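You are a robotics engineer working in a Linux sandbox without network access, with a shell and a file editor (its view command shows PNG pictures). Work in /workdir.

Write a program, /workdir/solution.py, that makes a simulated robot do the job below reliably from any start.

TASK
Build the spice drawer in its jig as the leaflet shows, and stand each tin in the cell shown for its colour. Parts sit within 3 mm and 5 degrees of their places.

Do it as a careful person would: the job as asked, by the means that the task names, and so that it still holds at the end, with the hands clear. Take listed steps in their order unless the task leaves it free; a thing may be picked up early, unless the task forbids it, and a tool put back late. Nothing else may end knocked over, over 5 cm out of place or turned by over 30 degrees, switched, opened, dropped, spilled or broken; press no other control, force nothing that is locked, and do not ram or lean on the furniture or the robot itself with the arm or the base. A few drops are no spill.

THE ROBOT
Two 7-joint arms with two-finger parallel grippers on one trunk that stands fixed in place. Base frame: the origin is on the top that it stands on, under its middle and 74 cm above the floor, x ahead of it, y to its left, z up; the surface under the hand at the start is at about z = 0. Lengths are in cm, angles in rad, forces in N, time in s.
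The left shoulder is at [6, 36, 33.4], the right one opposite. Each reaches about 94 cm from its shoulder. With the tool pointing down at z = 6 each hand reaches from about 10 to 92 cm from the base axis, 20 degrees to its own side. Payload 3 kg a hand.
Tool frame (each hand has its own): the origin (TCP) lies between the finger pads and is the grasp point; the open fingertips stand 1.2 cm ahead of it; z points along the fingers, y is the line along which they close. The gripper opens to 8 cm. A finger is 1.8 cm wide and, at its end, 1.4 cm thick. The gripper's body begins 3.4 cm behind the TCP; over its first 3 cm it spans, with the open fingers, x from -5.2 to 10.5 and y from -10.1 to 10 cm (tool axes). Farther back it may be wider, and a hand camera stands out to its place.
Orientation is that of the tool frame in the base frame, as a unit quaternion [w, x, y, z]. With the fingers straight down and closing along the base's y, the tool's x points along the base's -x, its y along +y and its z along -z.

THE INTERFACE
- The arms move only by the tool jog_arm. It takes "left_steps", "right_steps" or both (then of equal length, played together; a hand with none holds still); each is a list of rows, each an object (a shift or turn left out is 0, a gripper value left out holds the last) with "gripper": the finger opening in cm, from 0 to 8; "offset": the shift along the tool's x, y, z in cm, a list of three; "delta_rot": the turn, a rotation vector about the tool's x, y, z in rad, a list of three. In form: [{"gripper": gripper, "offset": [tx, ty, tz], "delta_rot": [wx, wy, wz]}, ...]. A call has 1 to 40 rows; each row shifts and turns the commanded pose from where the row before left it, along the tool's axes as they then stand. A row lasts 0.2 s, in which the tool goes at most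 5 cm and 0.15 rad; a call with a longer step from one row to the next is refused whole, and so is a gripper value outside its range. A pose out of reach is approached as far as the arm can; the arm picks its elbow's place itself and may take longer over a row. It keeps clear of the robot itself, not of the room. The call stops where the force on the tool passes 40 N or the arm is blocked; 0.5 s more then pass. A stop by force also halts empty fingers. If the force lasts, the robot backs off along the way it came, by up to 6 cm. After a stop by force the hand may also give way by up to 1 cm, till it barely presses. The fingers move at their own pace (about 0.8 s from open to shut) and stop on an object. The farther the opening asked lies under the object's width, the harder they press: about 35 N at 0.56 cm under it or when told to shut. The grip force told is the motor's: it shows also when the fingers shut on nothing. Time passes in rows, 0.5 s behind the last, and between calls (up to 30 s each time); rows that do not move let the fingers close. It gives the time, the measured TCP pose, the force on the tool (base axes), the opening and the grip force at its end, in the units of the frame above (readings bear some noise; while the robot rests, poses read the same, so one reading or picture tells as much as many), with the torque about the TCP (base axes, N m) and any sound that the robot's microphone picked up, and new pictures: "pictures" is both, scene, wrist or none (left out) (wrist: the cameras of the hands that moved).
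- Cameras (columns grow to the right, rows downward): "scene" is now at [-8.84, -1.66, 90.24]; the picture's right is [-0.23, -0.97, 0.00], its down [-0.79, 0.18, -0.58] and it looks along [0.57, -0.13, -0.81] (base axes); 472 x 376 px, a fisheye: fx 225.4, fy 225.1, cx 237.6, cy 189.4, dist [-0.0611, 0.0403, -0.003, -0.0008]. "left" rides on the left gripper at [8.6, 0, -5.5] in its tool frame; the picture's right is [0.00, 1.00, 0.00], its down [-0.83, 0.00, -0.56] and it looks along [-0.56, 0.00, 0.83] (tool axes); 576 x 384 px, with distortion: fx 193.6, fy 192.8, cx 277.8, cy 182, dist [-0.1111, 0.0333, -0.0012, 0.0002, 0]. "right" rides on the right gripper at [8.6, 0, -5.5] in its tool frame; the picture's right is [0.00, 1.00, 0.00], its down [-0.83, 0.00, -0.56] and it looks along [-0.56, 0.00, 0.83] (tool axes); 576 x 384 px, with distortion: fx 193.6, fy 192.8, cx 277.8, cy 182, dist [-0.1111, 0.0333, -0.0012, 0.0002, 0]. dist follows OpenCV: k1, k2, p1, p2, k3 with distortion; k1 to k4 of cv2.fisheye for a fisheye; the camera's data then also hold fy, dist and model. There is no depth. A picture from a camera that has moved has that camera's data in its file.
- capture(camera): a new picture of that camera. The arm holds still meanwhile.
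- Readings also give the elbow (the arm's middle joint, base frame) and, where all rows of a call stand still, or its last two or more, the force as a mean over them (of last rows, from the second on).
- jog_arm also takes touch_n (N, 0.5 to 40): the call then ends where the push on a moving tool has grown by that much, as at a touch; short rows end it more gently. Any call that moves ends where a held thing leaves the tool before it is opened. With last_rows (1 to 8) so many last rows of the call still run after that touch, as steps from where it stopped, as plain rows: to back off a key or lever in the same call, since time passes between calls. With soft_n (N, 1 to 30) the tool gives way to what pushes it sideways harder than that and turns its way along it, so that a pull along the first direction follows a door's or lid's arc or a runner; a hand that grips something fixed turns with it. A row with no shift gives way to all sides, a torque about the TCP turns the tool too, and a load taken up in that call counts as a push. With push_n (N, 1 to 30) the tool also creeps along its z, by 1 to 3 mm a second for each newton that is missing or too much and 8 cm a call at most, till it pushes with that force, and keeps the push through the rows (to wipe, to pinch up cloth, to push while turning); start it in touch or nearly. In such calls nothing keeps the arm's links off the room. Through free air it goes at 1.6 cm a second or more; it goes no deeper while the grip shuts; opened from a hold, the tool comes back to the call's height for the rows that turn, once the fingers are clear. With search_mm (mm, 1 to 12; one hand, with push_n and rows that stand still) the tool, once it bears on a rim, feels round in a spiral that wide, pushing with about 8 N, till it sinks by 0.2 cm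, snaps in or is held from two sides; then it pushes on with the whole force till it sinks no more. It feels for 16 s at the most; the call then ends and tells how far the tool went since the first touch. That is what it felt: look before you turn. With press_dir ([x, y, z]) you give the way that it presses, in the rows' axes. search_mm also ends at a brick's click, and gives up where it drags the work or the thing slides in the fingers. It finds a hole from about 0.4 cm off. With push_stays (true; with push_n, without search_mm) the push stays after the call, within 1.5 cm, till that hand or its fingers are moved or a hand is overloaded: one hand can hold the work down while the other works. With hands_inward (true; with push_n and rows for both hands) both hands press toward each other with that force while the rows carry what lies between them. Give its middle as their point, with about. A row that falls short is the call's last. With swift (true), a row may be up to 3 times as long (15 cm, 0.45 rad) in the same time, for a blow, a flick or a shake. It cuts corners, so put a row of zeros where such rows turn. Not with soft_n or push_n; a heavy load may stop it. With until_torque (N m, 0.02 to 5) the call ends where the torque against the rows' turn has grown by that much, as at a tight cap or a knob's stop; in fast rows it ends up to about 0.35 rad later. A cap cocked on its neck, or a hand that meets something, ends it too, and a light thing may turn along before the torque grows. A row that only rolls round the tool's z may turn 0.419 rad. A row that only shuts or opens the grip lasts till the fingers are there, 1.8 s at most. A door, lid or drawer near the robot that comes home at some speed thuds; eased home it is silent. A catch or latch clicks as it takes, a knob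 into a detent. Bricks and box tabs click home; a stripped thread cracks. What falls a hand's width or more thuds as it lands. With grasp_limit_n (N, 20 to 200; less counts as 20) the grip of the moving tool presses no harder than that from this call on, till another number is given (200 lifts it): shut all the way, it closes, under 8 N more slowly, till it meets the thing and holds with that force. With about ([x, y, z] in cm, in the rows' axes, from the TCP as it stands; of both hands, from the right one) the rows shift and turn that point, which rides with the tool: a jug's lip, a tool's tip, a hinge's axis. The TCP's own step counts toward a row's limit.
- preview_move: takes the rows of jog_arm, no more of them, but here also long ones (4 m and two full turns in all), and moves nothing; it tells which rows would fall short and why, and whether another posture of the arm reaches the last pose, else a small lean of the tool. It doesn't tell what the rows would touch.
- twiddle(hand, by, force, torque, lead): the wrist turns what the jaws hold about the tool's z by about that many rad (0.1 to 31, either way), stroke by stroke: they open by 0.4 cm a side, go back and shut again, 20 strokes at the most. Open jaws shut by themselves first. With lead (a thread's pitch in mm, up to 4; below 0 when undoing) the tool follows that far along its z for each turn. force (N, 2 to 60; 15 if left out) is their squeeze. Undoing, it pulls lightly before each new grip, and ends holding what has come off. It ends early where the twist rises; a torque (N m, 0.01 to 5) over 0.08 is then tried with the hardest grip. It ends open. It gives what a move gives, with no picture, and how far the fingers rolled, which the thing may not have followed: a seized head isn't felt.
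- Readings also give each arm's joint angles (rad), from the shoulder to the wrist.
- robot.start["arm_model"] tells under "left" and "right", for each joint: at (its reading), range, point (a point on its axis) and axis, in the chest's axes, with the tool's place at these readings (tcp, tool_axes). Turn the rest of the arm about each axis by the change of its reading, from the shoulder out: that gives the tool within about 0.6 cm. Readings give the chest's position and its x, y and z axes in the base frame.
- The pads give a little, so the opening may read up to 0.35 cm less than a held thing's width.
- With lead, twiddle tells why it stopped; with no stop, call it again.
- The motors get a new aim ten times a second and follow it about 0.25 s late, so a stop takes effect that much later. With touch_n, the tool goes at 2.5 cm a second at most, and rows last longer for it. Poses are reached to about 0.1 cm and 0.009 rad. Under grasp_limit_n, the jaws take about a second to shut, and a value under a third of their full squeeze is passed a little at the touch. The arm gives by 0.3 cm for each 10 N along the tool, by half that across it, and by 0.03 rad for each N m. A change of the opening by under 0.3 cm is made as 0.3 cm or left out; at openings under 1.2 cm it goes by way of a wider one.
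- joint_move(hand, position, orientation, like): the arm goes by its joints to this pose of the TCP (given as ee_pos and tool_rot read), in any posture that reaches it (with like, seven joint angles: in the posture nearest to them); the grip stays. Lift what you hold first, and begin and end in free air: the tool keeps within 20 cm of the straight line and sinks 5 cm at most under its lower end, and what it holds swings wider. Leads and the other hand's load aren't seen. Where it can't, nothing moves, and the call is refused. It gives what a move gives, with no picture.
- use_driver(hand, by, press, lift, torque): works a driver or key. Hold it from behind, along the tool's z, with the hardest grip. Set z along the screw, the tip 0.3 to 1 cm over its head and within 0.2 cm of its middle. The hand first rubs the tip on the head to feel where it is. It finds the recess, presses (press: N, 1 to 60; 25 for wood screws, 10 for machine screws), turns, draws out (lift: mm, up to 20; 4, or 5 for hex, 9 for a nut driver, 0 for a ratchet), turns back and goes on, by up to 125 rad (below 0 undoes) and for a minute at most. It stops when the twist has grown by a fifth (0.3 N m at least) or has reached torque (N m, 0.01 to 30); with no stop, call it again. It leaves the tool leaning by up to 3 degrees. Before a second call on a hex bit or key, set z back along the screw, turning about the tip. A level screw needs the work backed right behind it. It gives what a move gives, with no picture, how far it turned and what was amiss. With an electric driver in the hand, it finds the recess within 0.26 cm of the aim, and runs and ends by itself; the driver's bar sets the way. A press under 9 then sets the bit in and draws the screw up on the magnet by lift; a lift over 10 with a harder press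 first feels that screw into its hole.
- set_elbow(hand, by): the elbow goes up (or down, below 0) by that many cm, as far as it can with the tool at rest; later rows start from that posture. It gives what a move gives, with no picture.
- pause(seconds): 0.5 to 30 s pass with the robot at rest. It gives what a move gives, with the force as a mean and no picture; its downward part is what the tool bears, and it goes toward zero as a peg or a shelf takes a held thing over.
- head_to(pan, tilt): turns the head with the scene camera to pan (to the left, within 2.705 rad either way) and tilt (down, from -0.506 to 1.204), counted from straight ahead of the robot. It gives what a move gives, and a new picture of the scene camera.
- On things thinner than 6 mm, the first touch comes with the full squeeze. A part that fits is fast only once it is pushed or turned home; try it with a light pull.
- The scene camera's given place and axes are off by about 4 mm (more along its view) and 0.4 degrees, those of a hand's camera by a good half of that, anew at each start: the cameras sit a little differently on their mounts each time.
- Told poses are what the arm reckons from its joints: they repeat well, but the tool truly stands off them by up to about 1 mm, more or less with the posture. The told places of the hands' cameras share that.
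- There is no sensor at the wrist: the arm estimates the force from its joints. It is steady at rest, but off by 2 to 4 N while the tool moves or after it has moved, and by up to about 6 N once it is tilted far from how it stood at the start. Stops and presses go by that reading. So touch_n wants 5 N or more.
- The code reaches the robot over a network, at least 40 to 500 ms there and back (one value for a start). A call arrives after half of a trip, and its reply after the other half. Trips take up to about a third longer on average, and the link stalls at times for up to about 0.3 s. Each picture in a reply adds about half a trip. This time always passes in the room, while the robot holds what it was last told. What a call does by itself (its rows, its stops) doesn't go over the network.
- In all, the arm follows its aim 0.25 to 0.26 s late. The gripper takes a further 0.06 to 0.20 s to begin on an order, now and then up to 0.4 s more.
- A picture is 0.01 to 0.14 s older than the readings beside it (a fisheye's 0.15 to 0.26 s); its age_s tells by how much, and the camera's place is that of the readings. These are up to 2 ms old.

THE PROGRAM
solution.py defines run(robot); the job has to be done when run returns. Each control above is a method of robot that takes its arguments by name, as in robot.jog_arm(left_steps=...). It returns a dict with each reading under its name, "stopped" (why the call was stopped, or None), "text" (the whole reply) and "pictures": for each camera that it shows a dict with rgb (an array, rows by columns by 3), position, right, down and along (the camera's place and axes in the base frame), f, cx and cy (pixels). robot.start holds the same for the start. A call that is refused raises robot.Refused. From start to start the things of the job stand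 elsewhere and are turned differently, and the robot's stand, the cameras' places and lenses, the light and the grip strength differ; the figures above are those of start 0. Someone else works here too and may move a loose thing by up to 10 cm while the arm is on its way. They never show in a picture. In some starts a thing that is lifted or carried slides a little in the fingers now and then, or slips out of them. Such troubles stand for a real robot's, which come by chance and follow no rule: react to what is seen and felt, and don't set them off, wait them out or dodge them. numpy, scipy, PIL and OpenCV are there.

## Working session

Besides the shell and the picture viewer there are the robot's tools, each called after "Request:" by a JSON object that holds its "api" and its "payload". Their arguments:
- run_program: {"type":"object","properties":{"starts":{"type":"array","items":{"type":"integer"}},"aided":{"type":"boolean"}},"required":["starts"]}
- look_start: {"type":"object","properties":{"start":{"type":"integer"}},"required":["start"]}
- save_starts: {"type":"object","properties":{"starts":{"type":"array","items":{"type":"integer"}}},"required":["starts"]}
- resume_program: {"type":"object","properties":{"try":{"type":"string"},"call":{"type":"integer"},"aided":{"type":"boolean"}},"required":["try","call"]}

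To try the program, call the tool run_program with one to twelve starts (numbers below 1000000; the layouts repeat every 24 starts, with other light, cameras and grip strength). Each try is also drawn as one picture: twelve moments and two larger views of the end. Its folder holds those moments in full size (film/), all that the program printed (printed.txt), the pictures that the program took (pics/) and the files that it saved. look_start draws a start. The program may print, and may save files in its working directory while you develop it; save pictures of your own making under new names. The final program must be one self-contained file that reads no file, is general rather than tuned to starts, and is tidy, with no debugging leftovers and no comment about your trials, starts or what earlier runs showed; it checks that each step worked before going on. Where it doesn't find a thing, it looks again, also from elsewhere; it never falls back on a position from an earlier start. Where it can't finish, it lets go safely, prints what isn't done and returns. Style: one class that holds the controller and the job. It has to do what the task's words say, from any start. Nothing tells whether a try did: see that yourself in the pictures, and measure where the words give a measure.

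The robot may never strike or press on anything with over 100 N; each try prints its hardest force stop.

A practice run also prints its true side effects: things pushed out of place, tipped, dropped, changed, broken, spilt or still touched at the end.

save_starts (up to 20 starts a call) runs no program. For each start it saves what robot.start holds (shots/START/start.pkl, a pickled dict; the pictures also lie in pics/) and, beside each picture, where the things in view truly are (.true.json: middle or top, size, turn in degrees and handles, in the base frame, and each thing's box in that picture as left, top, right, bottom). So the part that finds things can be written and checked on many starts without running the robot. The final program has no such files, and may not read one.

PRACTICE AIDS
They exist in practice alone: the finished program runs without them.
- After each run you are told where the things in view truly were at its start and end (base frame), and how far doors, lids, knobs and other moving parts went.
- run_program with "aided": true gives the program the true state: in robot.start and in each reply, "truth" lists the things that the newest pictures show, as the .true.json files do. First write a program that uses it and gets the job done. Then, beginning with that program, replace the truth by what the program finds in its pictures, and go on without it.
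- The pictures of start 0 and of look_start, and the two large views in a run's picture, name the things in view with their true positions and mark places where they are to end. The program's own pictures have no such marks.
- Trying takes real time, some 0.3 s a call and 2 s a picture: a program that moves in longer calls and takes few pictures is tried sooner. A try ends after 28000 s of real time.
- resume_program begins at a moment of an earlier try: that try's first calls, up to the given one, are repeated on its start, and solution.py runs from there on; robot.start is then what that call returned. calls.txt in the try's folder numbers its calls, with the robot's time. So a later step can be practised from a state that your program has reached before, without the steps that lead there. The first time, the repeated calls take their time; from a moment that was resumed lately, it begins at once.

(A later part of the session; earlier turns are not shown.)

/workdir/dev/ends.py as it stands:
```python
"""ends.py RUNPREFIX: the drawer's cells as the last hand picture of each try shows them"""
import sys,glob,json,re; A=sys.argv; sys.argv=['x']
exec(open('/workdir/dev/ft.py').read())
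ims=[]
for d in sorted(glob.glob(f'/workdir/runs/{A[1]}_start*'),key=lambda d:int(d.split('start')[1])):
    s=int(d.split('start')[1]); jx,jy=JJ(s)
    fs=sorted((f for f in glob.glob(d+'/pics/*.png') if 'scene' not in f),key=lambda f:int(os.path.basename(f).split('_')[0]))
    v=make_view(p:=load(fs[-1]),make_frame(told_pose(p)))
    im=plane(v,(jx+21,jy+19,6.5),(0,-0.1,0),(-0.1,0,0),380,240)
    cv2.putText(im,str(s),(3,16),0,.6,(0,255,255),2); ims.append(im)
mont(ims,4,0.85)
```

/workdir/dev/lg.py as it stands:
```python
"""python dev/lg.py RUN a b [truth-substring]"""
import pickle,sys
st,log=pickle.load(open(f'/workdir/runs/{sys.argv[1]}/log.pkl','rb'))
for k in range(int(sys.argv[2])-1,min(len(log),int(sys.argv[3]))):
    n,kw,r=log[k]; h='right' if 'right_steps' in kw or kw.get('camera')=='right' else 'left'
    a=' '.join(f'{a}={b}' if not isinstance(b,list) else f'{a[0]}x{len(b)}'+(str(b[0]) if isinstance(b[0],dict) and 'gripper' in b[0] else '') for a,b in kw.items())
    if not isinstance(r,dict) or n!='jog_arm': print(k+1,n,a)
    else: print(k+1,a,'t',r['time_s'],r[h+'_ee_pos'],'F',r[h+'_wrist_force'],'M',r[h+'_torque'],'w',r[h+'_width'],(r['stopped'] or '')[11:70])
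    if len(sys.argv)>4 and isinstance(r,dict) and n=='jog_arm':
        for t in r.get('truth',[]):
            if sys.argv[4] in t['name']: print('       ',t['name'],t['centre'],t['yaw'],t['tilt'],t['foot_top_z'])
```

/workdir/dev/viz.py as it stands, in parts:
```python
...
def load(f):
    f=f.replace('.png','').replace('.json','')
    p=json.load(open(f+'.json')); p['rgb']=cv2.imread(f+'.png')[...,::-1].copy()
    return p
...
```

Request:
{"api": "run_program", "payload": {"starts": [117,118,119,120,121,122,123,124,125,126,127,128]}}

```text
start 117: the program ran to its end; ended at 862 s after 534 calls; force stops 0; side effects: none; picture: runs/060_start117/film.png
truly, at the start (base frame, cm): drawer side middle [37.1, 28.5, 3.2], turned 0.0 degrees; drawer side middle [37.1, 32.2, 3.2], turned 0.0 degrees; drawer back middle [37.5, 35.9, 3.2], turned 0.0 degrees; long divider middle [37.5, 39.6, 2.4], turned 0.0 degrees; long divider middle [37.5, 43.3, 2.4], turned 0.0 degrees; short divider middle [29.0, 47.0, 2.4], turned 0.0 degrees; short divider middle [29.0, 50.7, 2.4], turned 0.0 degrees; short divider middle [45.9, 47.0, 2.4], turned 0.0 degrees; short divider middle [45.9, 50.7, 2.4], turned 0.0 degrees; paprika tin middle [21.0, -34.4, 3.5], turned -82.0 degrees; sage tin middle [49.3, -25.8, 3.5], turned -26.0 degrees; turmeric tin middle [14.9, -2.9, 3.5], turned -167.0 degrees; pepper tin middle [34.2, -29.4, 3.5], turned 30.0 degrees; mace tin middle [39.6, -21.3, 3.5], turned -121.0 degrees; juniper tin middle [58.2, -28.1, 3.5], turned -109.0 degrees; salt tin middle [30.2, -15.0, 3.5], turned -162.0 degrees
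truly, at the end (base frame, cm): drawer side middle [39.5, 22.3, 3.4], turned 0.0 degrees; drawer side middle [39.5, -8.3, 3.4], turned 0.0 degrees; drawer back middle [47.5, 7.0, 3.4], turned -90.0 degrees; long divider middle [41.1, 7.0, 2.6], turned -90.0 degrees; long divider middle [35.1, 7.0, 2.6], turned -90.0 degrees; short divider middle [40.6, 10.0, 2.6], turned -1.0 degrees; short divider middle [40.6, 16.0, 2.6], turned 0.0 degrees; short divider middle [40.6, -2.0, 2.6], turned -1.0 degrees; short divider middle [40.6, 4.0, 2.6], turned -1.0 degrees; paprika tin middle [44.1, 19.1, 4.3], turned 98.0 degrees; sage tin middle [44.2, 13.1, 4.3], turned 14.0 degrees; turmeric tin middle [44.1, 7.1, 4.3], turned 153.0 degrees; pepper tin middle [44.3, 1.1, 4.3], turned 60.0 degrees; mace tin middle [44.2, -5.0, 4.3], turned -111.0 degrees; juniper tin middle [38.1, 19.1, 4.3], turned -79.0 degrees; salt tin middle [38.3, 12.9, 4.3], turned -142.0 degrees
END|9|10|cpu 96|

start 118: the program ran to its end; ended at 922 s after 574 calls; force stops 0; side effects: none; picture: runs/060_start118/film.png
truly, at the start (base frame, cm): drawer side middle [37.1, 28.5, 3.2], turned 0.0 degrees; drawer side middle [37.1, 32.2, 3.2], turned 0.0 degrees; drawer back middle [37.5, 35.9, 3.2], turned 0.0 degrees; long divider middle [37.5, 39.6, 2.4], turned 0.0 degrees; long divider middle [37.5, 43.3, 2.4], turned 0.0 degrees; short divider middle [29.0, 47.0, 2.4], turned 0.0 degrees; short divider middle [29.0, 50.7, 2.4], turned 0.0 degrees; short divider middle [45.9, 47.0, 2.4], turned 0.0 degrees; short divider middle [45.9, 50.7, 2.4], turned 0.0 degrees; paprika tin middle [28.5, -21.1, 3.5], turned 135.0 degrees; sage tin middle [59.3, -29.1,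 3.5], turned -12.0 degrees; turmeric tin middle [38.3, -28.0, 3.5], turned -87.0 degrees; pepper tin middle [19.2, 5.3, 3.5], turned 20.0 degrees; mace tin middle [44.8, -19.5, 3.5], turned 89.0 degrees; juniper tin middle [44.2, -40.0, 3.5], turned 8.0 degrees; salt tin middle [45.2, -27.6, 3.5], turned 71.0 degrees
truly, at the end (base frame, cm): drawer side middle [39.7, 22.3, 3.4], turned 0.0 degrees; drawer side middle [39.5, -8.3, 3.4], turned 0.0 degrees; drawer back middle [47.6, 7.0, 3.4], turned -90.0 degrees; long divider middle [41.3, 7.0, 2.6], turned -90.0 degrees; long divider middle [35.3, 7.1, 2.6], turned -90.0 degrees; short divider middle [40.7, 10.0, 2.6], turned -1.0 degrees; short divider middle [40.8, 16.0, 2.6], turned -1.0 degrees; short divider middle [40.6, -2.0, 2.6], turned -1.0 degrees; short divider middle [40.7, 4.0, 2.6], turned -1.0 degrees; paprika tin middle [44.3, 19.0, 4.3], turned 85.0 degrees; sage tin middle [44.3, 12.9, 4.3], turned 27.0 degrees; turmeric tin middle [44.2, 7.1, 4.3], turned -46.0 degrees; pepper tin middle [44.2, 1.0, 4.3], turned -10.0 degrees; mace tin middle [44.2, -4.9, 4.3], turned 110.0 degrees; juniper tin middle [38.3, 19.1, 4.3], turned 58.0 degrees; salt tin middle [38.2, 13.1, 4.3], turned 121.0 degrees
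END|9|10|cpu 110|

start 119: the program ran to its end; ended at 883 s after 571 calls; force stops 0; side effects: none; picture: runs/060_start119/film.png
truly, at the start (base frame, cm): drawer side middle [37.1, 28.5, 3.2], turned 0.0 degrees; drawer side middle [37.1, 32.2, 3.2], turned 0.0 degrees; drawer back middle [37.5, 35.9, 3.2], turned 0.0 degrees; long divider middle [37.5, 39.6, 2.4], turned 0.0 degrees; long divider middle [37.5, 43.3, 2.4], turned 0.0 degrees; short divider middle [29.0, 47.0, 2.4], turned 0.0 degrees; short divider middle [29.0, 50.7, 2.4], turned 0.0 degrees; short divider middle [45.9, 47.0, 2.4], turned 0.0 degrees; short divider middle [45.9, 50.7, 2.4], turned 0.0 degrees; paprika tin middle [30.6, -19.1, 3.5], turned 11.0 degrees; sage tin middle [43.3, -44.3, 3.5], turned 45.0 degrees; turmeric tin middle [14.8, -17.6, 3.5], turned 92.0 degrees; pepper tin middle [17.0, -26.0, 3.5], turned -171.0 degrees; mace tin middle [56.2, -36.6, 3.5], turned -53.0 degrees; juniper tin middle [46.6, -19.9, 3.5], turned 33.0 degrees; salt tin middle [16.6, 2.0, 3.5], turned -80.0 degrees
truly, at the end (base frame, cm): drawer side middle [39.5, 22.3, 3.4], turned 0.0 degrees; drawer side middle [39.6, -8.3, 3.4], turned 0.0 degrees; drawer back middle [47.5, 7.1, 3.4], turned -90.0 degrees; long divider middle [41.2, 7.1, 2.6], turned -90.0 degrees; long divider middle [35.2, 7.1, 2.6], turned -90.0 degrees; short divider middle [40.6, 10.1, 2.6], turned 0.0 degrees; short divider middle [40.6, 16.1, 2.6], turned 0.0 degrees; short divider middle [40.6, -1.9, 2.6], turned 0.0 degrees; short divider middle [40.6, 4.1, 2.6], turned 0.0 degrees; paprika tin middle [44.2, 19.0, 4.3], turned 52.0 degrees; sage tin middle [44.3, 13.1,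 4.3], turned 106.0 degrees; turmeric tin middle [44.2, 7.1, 4.3], turned 102.0 degrees; pepper tin middle [44.3, 1.1, 4.3], turned -100.0 degrees; mace tin middle [44.1, -5.0, 4.3], turned -11.0 degrees; juniper tin middle [38.3, 19.1, 4.3], turned 72.0 degrees; salt tin middle [38.1, 13.1, 4.3], turned -130.0 degrees
END|9|10|cpu 105|

start 120: the program ran to its end; ended at 839 s after 534 calls; force stops 0; side effects: none; picture: runs/060_start120/film.png
truly, at the start (base frame, cm): drawer side middle [37.1, 38.5, 3.2], turned 0.0 degrees; drawer side middle [37.1, 42.2, 3.2], turned 0.0 degrees; drawer back middle [37.5, 45.9, 3.2], turned 0.0 degrees; long divider middle [37.5, 49.6, 2.4], turned 0.0 degrees; long divider middle [37.5, 53.3, 2.4], turned 0.0 degrees; short divider middle [29.0, 57.0, 2.4], turned 0.0 degrees; short divider middle [29.0, 60.7, 2.4], turned 0.0 degrees; short divider middle [45.9, 57.0, 2.4], turned 0.0 degrees; short divider middle [45.9, 60.7, 2.4], turned 0.0 degrees; paprika tin middle [32.3, -7.1, 3.5], turned -70.0 degrees; sage tin middle [9.0, -9.4, 3.5], turned 18.0 degrees; turmeric tin middle [13.5, 5.2, 3.5], turned 130.0 degrees; pepper tin middle [22.1, -30.0, 3.5], turned -4.0 degrees; mace tin middle [36.5, -25.0, 3.5], turned 91.0 degrees; juniper tin middle [37.3, -18.2, 3.5], turned 11.0 degrees; salt tin middle [16.0, 21.6, 3.5], turned 71.0 degrees
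truly, at the end (base frame, cm): drawer side middle [39.5, 32.3, 3.4], turned 0.0 degrees; drawer side middle [39.7, 1.7, 3.4], turned 0.0 degrees; drawer back middle [47.6, 17.0, 3.4], turned -90.0 degrees; long divider middle [41.3, 17.0, 2.6], turned -90.0 degrees; long divider middle [35.3, 17.1, 2.6], turned -90.0 degrees; short divider middle [40.7, 20.0, 2.6], turned -1.0 degrees; short divider middle [40.6, 26.0, 2.6], turned 0.0 degrees; short divider middle [40.8, 8.0, 2.6], turned -1.0 degrees; short divider middle [40.7, 14.1, 2.6], turned -1.0 degrees; paprika tin middle [44.2, 28.9, 4.3], turned -21.0 degrees; sage tin middle [44.2, 23.2, 4.3], turned -133.0 degrees; turmeric tin middle [44.1, 17.1, 4.3], turned 89.0 degrees; pepper tin middle [44.2, 11.0, 4.3], turned 155.0 degrees; mace tin middle [44.1, 4.9, 4.3], turned 120.0 degrees; juniper tin middle [38.1, 29.2, 4.3], turned 41.0 degrees; salt tin middle [38.2, 23.2, 4.3], turned 41.0 degrees
END|9|10|cpu 91|

start 121: the program ran to its end; ended at 999 s after 546 calls; force stops 0; side effects: none; picture: runs/060_start121/film.png
truly, at the start (base frame, cm): drawer side middle [37.1, 28.5, 3.2], turned 0.0 degrees; drawer side middle [37.1, 32.2, 3.2], turned 0.0 degrees; drawer back middle [37.5, 35.9, 3.2], turned 0.0 degrees; long divider middle [37.5, 39.6, 2.4], turned 0.0 degrees; long divider middle [37.5, 43.3, 2.4], turned 0.0 degrees; short divider middle [29.0, 47.0, 2.4], turned 0.0 degrees; short divider middle [29.0, 50.7, 2.4], turned 0.0 degrees; short divider middle [45.9, 47.0, 2.4], turned 0.0 degrees; short divider middle [45.9, 50.7, 2.4], turned 0.0 degrees; paprika tin middle [20.1, -41.9, 3.5], turned 85.0 degrees; sage tin middle [15.9, -25.6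, 3.5], turned -27.0 degrees; turmeric tin middle [24.8, -21.4, 3.5], turned -140.0 degrees; pepper tin middle [8.2, -10.8, 3.5], turned -40.0 degrees; mace tin middle [47.9, -21.3, 3.5], turned -63.0 degrees; juniper tin middle [33.1, -36.3, 3.5], turned -25.0 degrees; salt tin middle [40.1, -19.5, 3.5], turned -18.0 degrees
truly, at the end (base frame, cm): drawer side middle [39.5, 22.3, 3.4], turned 0.0 degrees; drawer side middle [39.5, -8.3, 3.4], turned 0.0 degrees; drawer back middle [47.5, 6.9, 3.4], turned -90.0 degrees; long divider middle [41.1, 6.9, 2.6], turned -90.0 degrees; long divider middle [35.1, 6.9, 2.6], turned -90.0 degrees; short divider middle [40.6, 10.0, 2.6], turned 0.0 degrees; short divider middle [40.5, 15.9, 2.6], turned 0.0 degrees; short divider middle [40.6, -2.0, 2.6], turned 0.0 degrees; short divider middle [40.6, 4.0, 2.6], turned 0.0 degrees; paprika tin middle [44.3, 19.0, 4.3], turned -66.0 degrees; sage tin middle [44.2, 12.9, 4.3], turned 93.0 degrees; turmeric tin middle [44.1, 7.0, 4.3], turned -80.0 degrees; pepper tin middle [44.1, 1.0, 4.3], turned -111.0 degrees; mace tin middle [44.1, -5.0, 4.3], turned -63.0 degrees; juniper tin middle [38.1, 19.0, 4.3], turned 66.0 degrees; salt tin middle [38.1, 13.0, 4.3], turned 22.0 degrees
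END|9|10|cpu 100|

start 122: the program ran to its end; ended at 989 s after 590 calls; force stops 1, the hardest at 40 N; side effects: none; picture: runs/060_start122/film.png
truly, at the start (base frame, cm): drawer side middle [37.1, 28.5, 3.2], turned 0.0 degrees; drawer side middle [37.1, 32.2, 3.2], turned 0.0 degrees; drawer back middle [37.5, 35.9, 3.2], turned 0.0 degrees; long divider middle [37.5, 39.6, 2.4], turned 0.0 degrees; long divider middle [37.5, 43.3, 2.4], turned 0.0 degrees; short divider middle [29.0, 47.0, 2.4], turned 0.0 degrees; short divider middle [29.0, 50.7, 2.4], turned 0.0 degrees; short divider middle [45.9, 47.0, 2.4], turned 0.0 degrees; short divider middle [45.9, 50.7, 2.4], turned 0.0 degrees; paprika tin middle [28.0, -36.7, 3.5], turned -134.0 degrees; sage tin middle [59.5, -24.4, 3.5], turned -97.0 degrees; turmeric tin middle [18.9, -12.3, 3.5], turned -73.0 degrees; pepper tin middle [20.2, -4.6, 3.5], turned -21.0 degrees; mace tin middle [42.9, -44.6, 3.5], turned -119.0 degrees; juniper tin middle [40.0, -19.8, 3.5], turned 16.0 degrees; salt tin middle [20.0, 12.7, 3.5], turned 116.0 degrees
truly, at the end (base frame, cm): drawer side middle [39.5, 22.3, 3.4], turned 0.0 degrees; drawer side middle [39.6, -8.3, 3.4], turned 0.0 degrees; drawer back middle [47.6, 6.9, 3.4], turned -90.0 degrees; long divider middle [41.3, 7.0, 2.6], turned -90.0 degrees; long divider middle [35.3, 7.0, 2.6], turned -90.0 degrees; short divider middle [40.7, 10.0, 2.6], turned 0.0 degrees; short divider middle [40.6, 16.0, 2.6], turned 0.0 degrees; short divider middle [40.7, -2.0, 2.6], turned 0.0 degrees; short divider middle [40.7, 4.0, 2.6], turned 0.0 degrees; paprika tin middle [44.4, 18.9, 4.3], turned 46.0 degrees; sage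 tin middle [44.2, 13.0, 4.3], turned -62.0 degrees; turmeric tin middle [44.3, 7.0, 4.3], turned -63.0 degrees; pepper tin middle [44.2, 1.0, 4.3], turned -41.0 degrees; mace tin middle [44.2, -4.9, 4.3], turned -69.0 degrees; juniper tin middle [38.1, 19.1, 4.3], turned 56.0 degrees; salt tin middle [38.2, 13.0, 4.3], turned -154.0 degrees
END|9|10|cpu 112||#465 tin 8 has slipped out of the fin

start 123: the program ran to its end; ended at 950 s after 577 calls; force stops 0; side effects: none; picture: runs/060_start123/film.png
truly, at the start (base frame, cm): drawer side middle [37.1, 38.5, 3.2], turned 0.0 degrees; drawer side middle [37.1, 42.2, 3.2], turned 0.0 degrees; drawer back middle [37.5, 45.9, 3.2], turned 0.0 degrees; long divider middle [37.5, 49.6, 2.4], turned 0.0 degrees; long divider middle [37.5, 53.3, 2.4], turned 0.0 degrees; short divider middle [29.0, 57.0, 2.4], turned 0.0 degrees; short divider middle [29.0, 60.7, 2.4], turned 0.0 degrees; short divider middle [45.9, 57.0, 2.4], turned 0.0 degrees; short divider middle [45.9, 60.7, 2.4], turned 0.0 degrees; paprika tin middle [45.0, -23.8, 3.5], turned -83.0 degrees; sage tin middle [34.3, -33.7, 3.5], turned -7.0 degrees; turmeric tin middle [15.3, -22.8, 3.5], turned 59.0 degrees; pepper tin middle [10.6, 13.7, 3.5], turned -29.0 degrees; mace tin middle [46.2, -12.4, 3.5], turned -100.0 degrees; juniper tin middle [61.2, -13.9, 3.5], turned 146.0 degrees; salt tin middle [26.4, -5.6, 3.5], turned -109.0 degrees
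truly, at the end (base frame, cm): drawer side middle [39.6, 32.3, 3.4], turned 0.0 degrees; drawer side middle [39.6, 1.7, 3.4], turned 0.0 degrees; drawer back middle [47.6, 17.0, 3.4], turned -90.0 degrees; long divider middle [41.3, 17.0, 2.6], turned -90.0 degrees; long divider middle [35.3, 17.0, 2.6], turned -90.0 degrees; short divider middle [40.7, 20.0, 2.6], turned 0.0 degrees; short divider middle [40.7, 26.0, 2.6], turned 0.0 degrees; short divider middle [40.7, 8.0, 2.6], turned 0.0 degrees; short divider middle [40.7, 14.0, 2.6], turned 0.0 degrees; paprika tin middle [44.3, 29.0, 4.3], turned -32.0 degrees; sage tin middle [44.3, 22.9, 4.3], turned 144.0 degrees; turmeric tin middle [44.4, 16.9, 4.3], turned 179.0 degrees; pepper tin middle [44.3, 11.2, 4.3], turned -59.0 degrees; mace tin middle [44.2, 5.0, 4.3], turned -80.0 degrees; juniper tin middle [38.2, 28.9, 4.3], turned -174.0 degrees; salt tin middle [38.3, 23.1, 4.3], turned -99.0 degrees
END|9|10|cpu 104||#169 rear long does not go into its s

start 124: the program ran to its end; ended at 959 s after 582 calls; force stops 0; side effects: none; picture: runs/060_start124/film.png
truly, at the start (base frame, cm): drawer side middle [37.1, 28.5, 3.2], turned 0.0 degrees; drawer side middle [37.1, 32.2, 3.2], turned 0.0 degrees; drawer back middle [37.5, 35.9, 3.2], turned 0.0 degrees; long divider middle [37.5, 39.6, 2.4], turned 0.0 degrees; long divider middle [37.5, 43.3, 2.4], turned 0.0 degrees; short divider middle [29.0, 47.0, 2.4], turned 0.0 degrees; short divider middle [29.0, 50.7, 2.4], turned 0.0 degrees; short divider middle [45.9, 47.0, 2.4], turned 0.0 degrees; short divider middle [45.9, 50.7, 2.4], turned 0.0 degrees; paprika tin middle [43.0, -38.4, 3.5], turned 115.0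 degrees; sage tin middle [7.8, -14.3, 3.5], turned 70.0 degrees; turmeric tin middle [19.9, 13.1, 3.5], turned -162.0 degrees; pepper tin middle [43.1, -27.4, 3.5], turned -135.0 degrees; mace tin middle [31.5, -27.1, 3.5], turned 11.0 degrees; juniper tin middle [23.1, -28.5, 3.5], turned 91.0 degrees; salt tin middle [52.0, -32.1, 3.5], turned 9.0 degrees
truly, at the end (base frame, cm): drawer side middle [39.5, 22.3, 3.4], turned 0.0 degrees; drawer side middle [39.5, -8.3, 3.4], turned 0.0 degrees; drawer back middle [47.5, 7.0, 3.4], turned -90.0 degrees; long divider middle [41.2, 7.0, 2.6], turned -90.0 degrees; long divider middle [35.2, 7.1, 2.6], turned -90.0 degrees; short divider middle [40.6, 10.0, 2.6], turned -1.0 degrees; short divider middle [40.6, 16.0, 2.6], turned -1.0 degrees; short divider middle [40.6, -1.9, 2.6], turned -1.0 degrees; short divider middle [40.6, 4.1, 2.6], turned -1.0 degrees; paprika tin middle [44.2, 19.1, 4.3], turned -155.0 degrees; sage tin middle [44.2, 13.0, 4.3], turned 130.0 degrees; turmeric tin middle [44.2, 7.0, 4.3], turned -171.0 degrees; pepper tin middle [44.1, 1.1, 4.3], turned -106.0 degrees; mace tin middle [44.2, -4.8, 4.3], turned 60.0 degrees; juniper tin middle [38.2, 19.0, 4.3], turned 141.0 degrees; salt tin middle [38.2, 13.0, 4.3], turned 70.0 degrees
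END|9|10|cpu 110||#343 tin 1 is not where it was

start 125: the program ran to its end; ended at 1212 s after 640 calls; force stops 0; side effects: none; picture: runs/060_start125/film.png
truly, at the start (base frame, cm): drawer side middle [37.1, 23.5, 3.2], turned 0.0 degrees; drawer side middle [37.1, 27.2, 3.2], turned 0.0 degrees; drawer back middle [37.5, 30.9, 3.2], turned 0.0 degrees; long divider middle [37.5, 34.6, 2.4], turned 0.0 degrees; long divider middle [37.5, 38.3, 2.4], turned 0.0 degrees; short divider middle [29.0, 42.0, 2.4], turned 0.0 degrees; short divider middle [29.0, 45.7, 2.4], turned 0.0 degrees; short divider middle [45.9, 42.0, 2.4], turned 0.0 degrees; short divider middle [45.9, 45.7, 2.4], turned 0.0 degrees; paprika tin middle [24.6, -23.5, 3.5], turned 174.0 degrees; sage tin middle [50.2, -25.2, 3.5], turned -146.0 degrees; turmeric tin middle [18.3, -37.5, 3.5], turned -5.0 degrees; pepper tin middle [7.1, -12.6, 3.5], turned -89.0 degrees; mace tin middle [25.2, -36.3, 3.5], turned -158.0 degrees; juniper tin middle [40.1, -43.1, 3.5], turned 139.0 degrees; salt tin middle [38.9, -19.9, 3.5], turned -80.0 degrees
truly, at the end (base frame, cm): drawer side middle [39.5, 17.3, 3.4], turned 0.0 degrees; drawer side middle [39.5, -13.3, 3.4], turned 0.0 degrees; drawer back middle [47.5, 1.9, 3.4], turned -90.0 degrees; long divider middle [41.2, 2.0, 2.6], turned -90.0 degrees; long divider middle [35.2, 2.1, 2.6], turned -90.0 degrees; short divider middle [40.6, 5.0, 2.6], turned -1.0 degrees; short divider middle [40.6, 11.0, 2.6], turned -1.0 degrees; short divider middle [40.6, -7.0, 2.6], turned -1.0 degrees; short divider middle [40.6, -1.0, 2.6], turned -1.0 degrees; paprika tin middle [44.2, 14.1, 4.3], turned 134.0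 degrees; sage tin middle [44.3, 8.0, 4.3], turned -105.0 degrees; turmeric tin middle [44.3, 1.9, 4.3], turned -16.0 degrees; pepper tin middle [44.2, -4.0, 4.3], turned 90.0 degrees; mace tin middle [44.2, -10.0, 4.3], turned -118.0 degrees; juniper tin middle [38.3, 14.0, 4.3], turned -150.0 degrees; salt tin middle [38.3, 8.1, 4.3], turned -50.0 degrees
END|9|10|cpu 115||#551 tin 8 is not between the fingers

start 126: the program ran to its end; ended at 875 s after 551 calls; force stops 0; side effects: none; picture: runs/060_start126/film.png
truly, at the start (base frame, cm): drawer side middle [37.1, 18.5, 3.2], turned 0.0 degrees; drawer side middle [37.1, 22.2, 3.2], turned 0.0 degrees; drawer back middle [37.5, 25.9, 3.2], turned 0.0 degrees; long divider middle [37.5, 29.6, 2.4], turned 0.0 degrees; long divider middle [37.5, 33.3, 2.4], turned 0.0 degrees; short divider middle [29.0, 37.0, 2.4], turned 0.0 degrees; short divider middle [29.0, 40.7, 2.4], turned 0.0 degrees; short divider middle [45.9, 37.0, 2.4], turned 0.0 degrees; short divider middle [45.9, 40.7, 2.4], turned 0.0 degrees; paprika tin middle [37.5, -55.6, 3.5], turned 14.0 degrees; sage tin middle [48.4, -52.8, 3.5], turned 61.0 degrees; turmeric tin middle [9.8, -10.8, 3.5], turned 91.0 degrees; pepper tin middle [41.3, -32.2, 3.5], turned -156.0 degrees; mace tin middle [22.1, -47.5, 3.5], turned 97.0 degrees; juniper tin middle [20.7, -30.0, 3.5], turned -160.0 degrees; salt tin middle [29.1, -25.1, 3.5], turned -96.0 degrees
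truly, at the end (base frame, cm): drawer side middle [39.5, 12.3, 3.4], turned 0.0 degrees; drawer side middle [39.6, -18.3, 3.4], turned 0.0 degrees; drawer back middle [47.6, -3.1, 3.4], turned -90.0 degrees; long divider middle [41.2, -3.1, 2.6], turned -90.0 degrees; long divider middle [35.2, -3.0, 2.6], turned -90.0 degrees; short divider middle [40.6, -0.1, 2.6], turned 0.0 degrees; short divider middle [40.7, 5.9, 2.6], turned 0.0 degrees; short divider middle [40.7, -12.0, 2.6], turned 0.0 degrees; short divider middle [40.6, -6.0, 2.6], turned 0.0 degrees; paprika tin middle [44.2, 9.0, 4.3], turned 93.0 degrees; sage tin middle [44.3, 3.0, 4.3], turned 122.0 degrees; turmeric tin middle [44.3, -3.1, 4.3], turned -160.0 degrees; pepper tin middle [44.2, -9.0, 4.3], turned -129.0 degrees; mace tin middle [44.2, -15.0, 4.3], turned 173.0 degrees; juniper tin middle [38.1, 8.9, 4.3], turned -81.0 degrees; salt tin middle [38.1, 3.0, 4.3], turned -66.0 degrees
END|9|10|cpu 115||#425 tin 5 has slipped out of the fin

start 127: the program ran to its end; ended at 1224 s after 685 calls; force stops 0; side effects: none; picture: runs/060_start127/film.png
truly, at the start (base frame, cm): drawer side middle [37.1, 48.5, 3.2], turned 0.0 degrees; drawer side middle [37.1, 52.2, 3.2], turned 0.0 degrees; drawer back middle [37.5, 55.9, 3.2], turned 0.0 degrees; long divider middle [37.5, 59.6, 2.4], turned 0.0 degrees; long divider middle [37.5, 63.3, 2.4], turned 0.0 degrees; short divider middle [29.0, 67.0, 2.4], turned 0.0 degrees; short divider middle [29.0, 70.7, 2.4], turned 0.0 degrees; short divider middle [45.9, 67.0, 2.4], turned 0.0 degrees; short divider middle [45.9, 70.7, 2.4], turned 0.0 degrees; paprika tin middle [5.3, 13.3, 3.5], turned 154.0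 degrees; sage tin middle [15.9, 20.1, 3.5], turned -121.0 degrees; turmeric tin middle [40.0, 3.4, 3.5], turned -106.0 degrees; pepper tin middle [30.7, -3.4, 3.5], turned -117.0 degrees; mace tin middle [39.3, -9.5, 3.5], turned -112.0 degrees; juniper tin middle [46.9, -22.3, 3.5], turned -55.0 degrees; salt tin middle [25.1, -21.3, 3.5], turned 122.0 degrees
truly, at the end (base frame, cm): drawer side middle [39.5, 42.3, 3.4], turned 0.0 degrees; drawer side middle [39.6, 11.7, 3.4], turned 0.0 degrees; drawer back middle [47.6, 26.9, 3.4], turned -90.0 degrees; long divider middle [41.2, 27.0, 2.6], turned -90.0 degrees; long divider middle [35.2, 27.0, 2.6], turned -90.0 degrees; short divider middle [40.6, 30.0, 2.6], turned 0.0 degrees; short divider middle [40.6, 36.0, 2.6], turned 0.0 degrees; short divider middle [40.7, 18.0, 2.6], turned 0.0 degrees; short divider middle [40.6, 24.0, 2.6], turned 0.0 degrees; paprika tin middle [44.3, 39.0, 4.3], turned 164.0 degrees; sage tin middle [44.3, 33.1, 4.3], turned -161.0 degrees; turmeric tin middle [44.3, 27.0, 4.3], turned -75.0 degrees; pepper tin middle [44.4, 21.0, 4.3], turned -77.0 degrees; mace tin middle [44.3, 14.9, 4.3], turned -74.0 degrees; juniper tin middle [38.2, 39.1, 4.3], turned 11.0 degrees; salt tin middle [38.4, 33.0, 4.3], turned 146.0 degrees
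END|9|10|cpu 140||#429 tin 5 has slipped out of the fin|#589 tin 9 has slipped out of the fin

start 128: the program ran to its end; ended at 1115 s after 734 calls; force stops 0; side effects: none; picture: runs/060_start128/film.png
truly, at the start (base frame, cm): drawer side middle [32.1, 28.5, 3.2], turned 0.0 degrees; drawer side middle [32.1, 32.2, 3.2], turned 0.0 degrees; drawer back middle [32.5, 35.9, 3.2], turned 0.0 degrees; long divider middle [32.5, 39.6, 2.4], turned 0.0 degrees; long divider middle [32.5, 43.3, 2.4], turned 0.0 degrees; short divider middle [24.0, 47.0, 2.4], turned 0.0 degrees; short divider middle [24.0, 50.7, 2.4], turned 0.0 degrees; short divider middle [40.9, 47.0, 2.4], turned 0.0 degrees; short divider middle [40.9, 50.7, 2.4], turned 0.0 degrees; paprika tin middle [29.8, -40.1, 3.5], turned -147.0 degrees; sage tin middle [32.3, -26.2, 3.5], turned -134.0 degrees; turmeric tin middle [23.9, -17.5, 3.5], turned -119.0 degrees; pepper tin middle [43.1, -41.5, 3.5], turned -125.0 degrees; mace tin middle [4.9, -22.8, 3.5], turned 28.0 degrees; juniper tin middle [52.3, -26.1, 3.5], turned 46.0 degrees; salt tin middle [14.3, 0.4, 3.5], turned -86.0 degrees
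truly, at the end (base frame, cm): drawer side middle [34.5, 22.3, 3.4], turned 0.0 degrees; drawer side middle [34.5, -8.4, 3.4], turned 0.0 degrees; drawer back middle [42.5, 6.9, 3.4], turned -90.0 degrees; long divider middle [36.2, 7.0, 2.6], turned -90.0 degrees; long divider middle [30.2, 7.0, 2.6], turned -90.0 degrees; short divider middle [35.6, 10.0, 2.6], turned 0.0 degrees; short divider middle [35.6, 15.9, 2.6], turned 0.0 degrees; short divider middle [35.6, -2.0, 2.6], turned 0.0 degrees; short divider middle [35.6, 4.0, 2.6], turned 0.0 degrees; paprika tin middle [39.2, 18.9, 4.3], turned -26.0 degrees; sage tin middle [39.2, 13.0, 4.3], turned -84.0 degrees; turmeric tin middle [39.2, 6.9, 4.3], turned -89.0 degrees; pepper tin middle [39.2, 0.9, 4.3], turned -66.0 degrees; mace tin middle [39.3, -5.1, 4.3], turned -172.0 degrees; juniper tin middle [33.3, 18.9, 4.3], turned 156.0 degrees; salt tin middle [33.2, 13.0, 4.3], turned -56.0 degrees
END|9|10|cpu 140||#394 tin 1 is not between the fingers|#488 left hand does not get to its go|#534 tin 5 is not between the fingers
```

```bash
cd /workdir && python dev/ends.py 060; grep -n "passed its limit" runs/060_start122/trace.txt | cut -c1-250; grep -v preview runs/060_start122/trace.txt | awk '/#465 TR/{f=1} f{print} /cell 9/{exit}' | cut -c1-200 | head; echo; grep -v preview runs/060_start128/trace.txt | awk '/seated short divider 4/{f=1} f{print} /cell 6/{exit}' | cut -c1-200 | head -60
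```

```text
35:  #153 STOP stopped in row 9 (left hand): the force on the tool passed its limit at 40 N (the readings are from after the  [47.37, 7.09, 7.25] [-1.4, -1.0, 0.2]
#465 TROUBLE the tin for cell 8 has slipped out of the fingers merit 0.57
#478 MATCH tin for cell 8 [ 47.57 -16.38] merit 0.75 [ 53.46 -20.21   2.23] yaw 18 tilt 90 
#481 PLAN tin for cell 8 [ 50.18 -21.28   2.22] right [49.38  0.32  2.82 -0.    0.    0.  ] open 6.4 strain 0.03 2
  #482 tin right [ 50.21 -21.28   2.22] moved [0.03 0.01] merit 0.47 inJ  
  #485 took right w 4.46 tool in thing [ -0.55   0.     2.76   0.   157.08   0.  ]
  #495 took left w 3.71 tool in thing [ -0.03   0.     6.62   0.   314.16   0.  ]
  #497 PASSED TIN to left 3.71 
  #501 over [38.22  6.96  0.75] [43.42 -0.73 13.86 -0.49  0.    0.  ]
  #505 STOP stopped in row 10 (left hand): the force on the tool changed by as much as was asked; the commanded pose now l [38.11, 7.09, 7.34] [-1.4, -1.1, 0.2]
  #508 tin left [38.08  7.1   0.82] moved [-0.05  0.03] merit 0.57 inJ [-0.07  0.01] 

  #383 seated short divider 4  t 620.5
#388 PLAN tin for cell 1 [ 29.64 -40.12   0.  ] right [24.   -0.17  6.89  0.52 -0.55  0.  ] open 5.6 strain 0.01 1
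  #389 tin right [ 28.29 -40.21  -0.  ] moved [-1.35 -0.09] merit 0.61 inJ  
#394 TROUBLE the tin for cell 1 is not between the fingers merit 0.61
#407 MATCH tin for cell 1 [ 28.29 -40.21] merit 0.72 [ 23.29 -40.6    3.46] yaw -176 tilt 1 
#410 PLAN tin for cell 1 [ 23.29 -40.6    0.  ] right [17.89 -0.26  6.89  0.08 -0.55  0.  ] open 5.6 strain 0.57 2
  #411 tin right [ 23.24 -40.62   0.01] moved [-0.04 -0.02] merit 0.69 inJ  
  #414 took right w 3.69 tool in thing [   0.05    0.      6.85   -0.   -259.16   -0.  ]
  #419 over [39.16 18.98  0.77] [64.18  1.03 14.12  0.89 -0.55  0.  ]
  #423 STOP stopped in row 9 (right hand): the force on the tool changed by as much as was asked; the commanded pose now l [39.2, 18.87, 7.71] [-1.4, -0.2, 0.9]
  #426 tin right [39.2  18.76  0.82] moved [-0.   -0.04] merit 0.61 inJ [ 0.   -0.05] 
#430 PLAN tin for cell 2 [ 32.19 -26.25   0.  ] right [27.96  0.36  6.81  0.17 -0.3   0.  ] open 5.6 strain 0.05 1
  #431 tin right [ 32.15 -26.22   0.02] moved [-0.05  0.03] merit 0.60 inJ  
  #434 took right w 3.69 tool in thing [  -0.04    0.      6.86   -0.   -284.16   -0.  ]
  #436 over [39.2  12.81  0.79] [59.07  0.97 14.3   0.42 -0.3  -0.01]
  #440 STOP stopped in row 9 (right hand): the force on the tool changed by as much as was asked; the commanded pose now l [39.13, 12.82, 7.71] [0.2, 0.0, 0.6]
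  #443 tin right [39.13 12.91  0.78] moved [0.01 0.08] merit 0.56 inJ [0.01 0.05] 
#446 PLAN tin for cell 3 [ 23.83 -17.58  -0.  ] right [25.65  0.8   6.81  0.07 -0.3   0.  ] open 5.6 strain 0.30 1
  #447 tin right [ 23.84 -17.63   0.03] moved [ 0.01 -0.05] merit 0.58 inJ  
  #450 took right w 3.66 tool in thing [   0.1     0.      6.85   -0.   -284.16   -0.  ]
  #452 over [39.12  6.86  0.73] [54.19  0.91 13.99  0.49 -0.3   0.  ]
  #456 STOP stopped in row 9 (right hand): the force on the tool changed by as much as was asked; the commanded pose now l [39.15, 7.0, 7.66] [-1.1, 1.2, 1.0]
  #459 tin right [39.12  6.88  0.73] moved [-0.02  0.07] merit 0.50 inJ [-0.02  0.03] 
#462 PLAN tin for cell 4 [ 42.91 -41.61   0.  ] right [37.34 -0.15  6.6   0.5  -0.    0.  ] open 5.6 strain 0.00 1
  #463 tin right [ 42.91 -41.48  -0.  ] moved [0.   0.13] merit 0.62 inJ  
  #466 took right w 3.66 tool in thing [  0.03   0.     6.61   0.   314.16   0.  ]
  #468 over [39.14  0.85  0.7 ] [49.66  0.84 13.79  0.56  0.    0.  ]
  #472 STOP stopped in row 9 (right hand): the force on the tool changed by as much as was asked; the commanded pose now l [39.22, 0.93, 7.42] [-1.2, 1.6, 0.9]
  #475 tin right [39.24  1.06  0.67] moved [0.11 0.15] merit 0.59 inJ [0.13 0.18] 
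  #478 took right w 3.66 tool in thing [  0.03   0.     6.58   0.   314.16   0.  ]
  #482 tin right [39.13  0.92  0.67] moved [0.02 0.04] merit 0.64 inJ [-0.01  0.01] 
#488 TROUBLE the left hand does not get to its goal merit 0.64
#529 PLAN tin for cell 5 [  4.86 -22.86  -0.  ] left [58.85 -1.59  6.89  0.02  0.55 -0.  ] open 5.6 strain 0.72 8
  #530 tin left [  4.96 -22.41   0.02] moved [0.1  0.45] merit 0.69 inJ  
#534 TROUBLE the tin for cell 5 is not between the fingers merit 0.69
#572 MATCH tin for cell 5 [  4.96 -22.41] merit 0.79 [  4.94 -22.82   3.69] yaw -167 tilt 2 
#577 PLAN tin for cell 5 [  4.94 -22.82   0.  ] left [58.81 -1.59  6.88 -0.33  0.8   0.  ] open 4.6 strain 0.53 9
  #578 tin left [  5.11 -22.37   0.02] moved [0.17 0.45] merit 0.66 inJ  
  #581 took left w 3.69 tool in thing [  0.01   0.     6.89   0.   234.16   0.  ]
  #591 over [39.15 -5.09  0.68] [52.8  -0.89 14.18  1.76  0.8   0.01]
  #595 STOP stopped in row 8 (left hand): the force on the tool changed by as much as was asked; the commanded pose now li [39.23, -5.12, 7.71] [-2.2, -1.3, 2.9]
  #598 tin left [39.5  -4.9   0.77] moved [0.19 0.22] merit 0.58 inJ [0.18 0.24] 
  #601 took left w 3.69 tool in thing [ -0.     0.     6.89   0.   234.16   0.  ]
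  #605 tin left [39.3  -5.17  0.77] moved [-0.02 -0.04] merit 0.54 inJ [-0.01 -0.05] 
#612 PLAN tin for cell 6 [ 52.16 -26.2   -0.  ] right [47.2   0.21  6.81 -1.26 -0.3  -0.  ] open 5.6 strain 0.14 10
```

View /workdir/tmp/m.png

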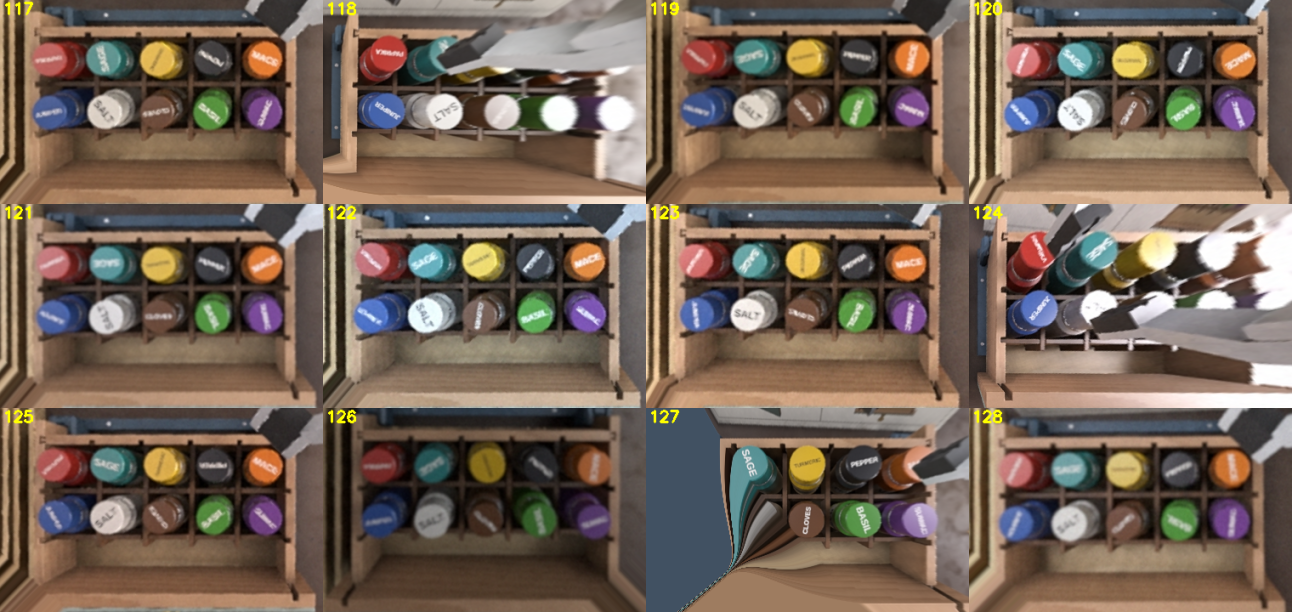

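```bash
cd /workdir && python dev/lg.py 060_start122 148 158 | cut -c1-250; echo; python dev/lg.py 060_start128 483 489 | cut -c1-200;  python dev/lg.py 060_start128 524 536 | cut -c1-200; grep -c preview runs/060_start128/trace.txt
```

```text
148 lx22 touch_n=12 t 251.9 [47.55, 7.18, 5.45] F [-2.4, -1.6, 0.6] M [0.13, -0.11, -0.08] w 1.19 
149 lx1{'gripper': 2.4} t 253.0 [47.56, 7.18, 5.38] F [-2.4, -0.2, 1.7] M [-0.13, -0.21, -0.06] w 2.38 
150 lx4 t 254.4 [47.54, 7.19, 10.97] F [-0.6, -0.2, -2.4] M [0.11, -0.13, -0.31] w 2.38 
151 lx1{'gripper': 0.0} t 255.7 [47.54, 7.15, 10.99] F [-0.5, 0.2, -2.1] M [0.1, -0.13, -0.34] w 0.0 
152 lx10 touch_n=12 t 258.4 [47.36, 7.07, 7.63] F [-2.0, -1.7, 0.4] M [0.2, -0.2, -0.07] w 0.0 
153 lx12 touch_n=12 t 260.8 [47.37, 7.09, 7.25] F [-1.4, -1.0, 0.2] M [0.24, -0.32, -0.17] w 0.0 row 9 (left hand): the force on the tool passed its limit a
154 lx2 t 261.9 [47.36, 7.03, 11.02] F [0.9, -1.3, -1.5] M [0.02, 0.19, -0.08] w 0.0 
155 lx1{'gripper': 2.0} t 263.1 [47.37, 7.03, 10.99] F [0.9, -1.4, -1.3] M [0.03, 0.19, -0.08] w 2.0 
156 preview_move lx16
157 lx16 t 267.2 [37.25, 39.78, 8.12] F [-2.2, -2.5, 2.8] M [0.07, -0.1, -0.08] w 2.0 
158 capture camera=left

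483 preview_move rx25
484 rx25 t 778.8 [30.23, -62.01, 34.96] F [-0.4, 0.8, 0.2] M [-0.04, -0.14, -0.08] w 4.56 
485 preview_move lx38
486 lx1{'gripper': 4.6} t 780.3 [30.26, 62.07, 34.76] F [0.1, -0.5, 1.1] M [0.08, 0.12, -0.14] w 4.62 
487 lx37 t 788.8 [4.8, -22.88, 16.32] F [0.7, -1.5, 0.4] M [0.15, 0.2, 0.07] w 4.62 
488 lx1 t 789.6 [4.82, -22.85, 16.31] F [0.9, -1.4, 0.3] M [0.15, 0.26, 0.04] w 4.62 
489 preview_move lx11
524 preview_move lx27
525 preview_move lx10
526 lx1{'gripper': 5.6} t 795.2 [4.82, -22.85, 16.31] F [0.8, -1.4, 0.3] M [0.15, 0.25, 0.04] w 5.61 
527 lx9 t 797.0 [4.86, -22.98, 17.03] F [0.7, -1.2, 0.5] M [0.15, 0.22, 0.12] w 5.61 
528 lx4 t 798.7 [4.85, -22.83, 16.99] F [0.8, -0.8, 0.2] M [0.33, 0.28, -0.01] w 5.61 
529 lx2 t 799.7 [4.82, -22.95, 11.93] F [-1.2, -1.3, 0.2] M [0.28, -0.13, 0.15] w 5.61 
530 capture camera=left
531 lx6 touch_n=10 t 800.6 [4.85, -22.89, 11.81] F [-0.7, -1.0, 0.6] M [0.22, -0.06, 0.09] w 5.61 
532 lx10 touch_n=10 t 801.4 [4.84, -22.89, 11.81] F [-0.6, -1.0, 0.6] M [0.22, -0.06, 0.09] w 5.61 
533 lx1{'gripper': 5.61} t 802.1 [4.84, -22.89, 11.81] F [-0.6, -1.0, 0.6] M [0.22, -0.06, 0.09] w 5.61 
534 lx6 t 804.0 [4.88, -22.84, 11.88] F [1.5, -1.4, 0.3] M [0.35, 0.29, 0.07] w 5.61 
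535 preview_move lx37
536 preview_move lx22
64
```

```bash
cd /workdir && for s in 118 124 127; do echo == $s; grep -v preview runs/060_start$s/trace.txt | awk '/INSPECT/{f=1} f{print}' | cut -c1-200; done; grep -h INSPECT runs/060_start1{17,19,20,21,22,23,25,26,28}/trace.txt; python - <<'E'
import pickle
st,log=pickle.load(open('/workdir/runs/060_start128/log.pkl','rb'))
for k in (485,487,525,531): print(k, log[k-1][2]['text'][:420].replace('\n',' | '))
E
```

```text
== 118
#561 INSPECT 0:0.24 1:0.14 1:0.04 1:0.07 1:0.10 1:0.06 1:0.07 1:0.06 1:0.13 1:0.09
#564 PLAN tin for cell 1 [43.89 19.05  0.77] left [41.5  -0.42  7.37 -0.45  0.   -0.  ] open 4.6 strain 0.00 1
  #565 tin left [43.87 19.04  0.81] moved [-0.03 -0.02] merit 0.55 inJ [-0.25  0.05] 
  #568 took left w 3.71 tool in thing [  0.04   0.     6.56   0.   314.16   0.  ]
  #572 tin left [44.02 18.92  0.83] moved [-0.1  -0.07] merit 0.58 inJ [-0.08 -0.08] 
The drawer is built and filled.
== 124
#569 INSPECT 1:0.04 1:0.08 1:0.06 1:0.06 1:0.10 0:0.27 1:0.12 1:0.05 1:0.07 1:0.07
#572 PLAN tin for cell 6 [38.13 19.29  0.82] left [36.22 -0.48  7.42 -0.57 -0.    0.  ] open 4.6 strain 0.00 1
  #573 tin left [38.2  19.26  0.86] moved [ 0.07 -0.02] merit 0.57 inJ [0.01 0.31] 
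  #576 took left w 3.73 tool in thing [  0.07   0.     6.68   0.   314.16   0.  ]
  #580 tin left [38.25 18.92  0.84] moved [ 0.06 -0.04] merit 0.61 inJ [ 0.04 -0.04] 
The drawer is built and filled.
== 127
#670 INSPECT 1:0.07 1:0.06 1:0.02 0:0.25 1:0.05 1:0.08 1:0.17 1:0.06 1:0.06 1:0.07
#673 PLAN tin for cell 4 [44.42 20.79  0.79] left [41.32 -0.38  7.39 -0.5  -0.   -0.  ] open 4.6 strain 0.00 1
  #674 tin left [44.48 20.83  0.84] moved [0.06 0.05] merit 0.46 inJ [ 0.12 -0.17] 
  #677 took left w 3.68 tool in thing [ -0.07   0.     6.67   0.   314.16   0.  ]
  #678 STOP stopped in row 11 (left hand): the force on the tool changed by as much as was asked; the commanded pose now l [44.27, 20.99, 7.52] [-0.4, -0.2, 1.3]
  #681 tin left [44.45 20.94  0.79] moved [ 0.09 -0.06] merit 0.53 inJ [ 0.09 -0.08] 
The drawer is built and filled.
#531 INSPECT 1:0.10 1:0.05 1:0.08 1:0.04 1:0.03 1:0.06 1:0.13 1:0.07 1:0.10 1:0.06
#569 INSPECT 1:0.11 1:0.06 1:0.05 1:0.07 1:0.16 1:0.09 1:0.07 1:0.08 1:0.07 1:0.09
#532 INSPECT 1:0.15 1:0.10 1:0.15 1:0.11 1:0.17 1:0.12 1:0.08 1:0.06 1:0.06 1:0.05
#544 INSPECT 1:0.10 1:0.13 1:0.13 1:0.19 1:0.17 1:0.09 1:0.09 1:0.02 1:0.07 1:0.13
#586 INSPECT 1:0.18 1:0.08 1:0.02 1:0.10 1:0.09 1:0.12 1:0.08 1:0.13 1:0.18 1:0.11
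#575 INSPECT 1:0.03 1:0.11 1:0.15 1:0.07 1:0.08 1:0.16 1:0.10 1:0.07 1:0.04 1:0.09
#638 INSPECT 1:0.10 1:0.10 1:0.14 1:0.08 1:0.09 1:0.10 1:0.08 1:0.10 1:0.12 1:0.06
#549 INSPECT 1:0.13 1:0.02 1:0.16 1:0.06 1:0.14 1:0.22 1:0.08 1:0.06 1:0.14 1:0.09
#732 INSPECT 1:0.09 1:0.01 1:0.05 1:0.12 1:0.13 1:0.10 1:0.03 1:0.07 1:0.12 1:0.07
485 every row is in reach
487 time_s: 788.8 | left_ee_pos: [4.8, -22.88, 16.32] | left_tool_rot: [0.167, 0.835, 0.389, -0.352] | left_wrist_force: [0.7, -1.5, 0.4] | left_torque: [0.15, 0.2, 0.07] | left_width: 4.62 | left_grasp_force: 0.2 | left_joint angles: [2.094, 0.342, -0.565, 2.244, 1.751, 0.635, -2.201] | left_elbow: [1.21, 18.92, 60.8] | left hand out of reach, approached as far as the arm can: row 36 (row 36: the arm would meet the other arm; short by 1.
525 left hand would fall short: row 6 (row 6: the arm would meet the robot's body; short by 0.0 cm and 0.105 rad; another posture of the arm reaches the last pose)
531 time_s: 800.6 | left_ee_pos: [4.85, -22.89, 11.81] | left_tool_rot: [0.193, 0.68, 0.681, -0.192] | left_wrist_force: [-0.7, -1.0, 0.6] | left_torque: [0.22, -0.06, 0.09] | left_width: 5.61 | left_grasp_force: 0.1 | left_joint angles: [1.796, 0.478, -0.023, 2.103, 1.777, -0.101, -1.599] | left_elbow: [1.31, 14.7, 57.7] | left hand out of reach, approached as far as the arm can: row 1 (row 1: the arm would meet the robot's body; short b
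```

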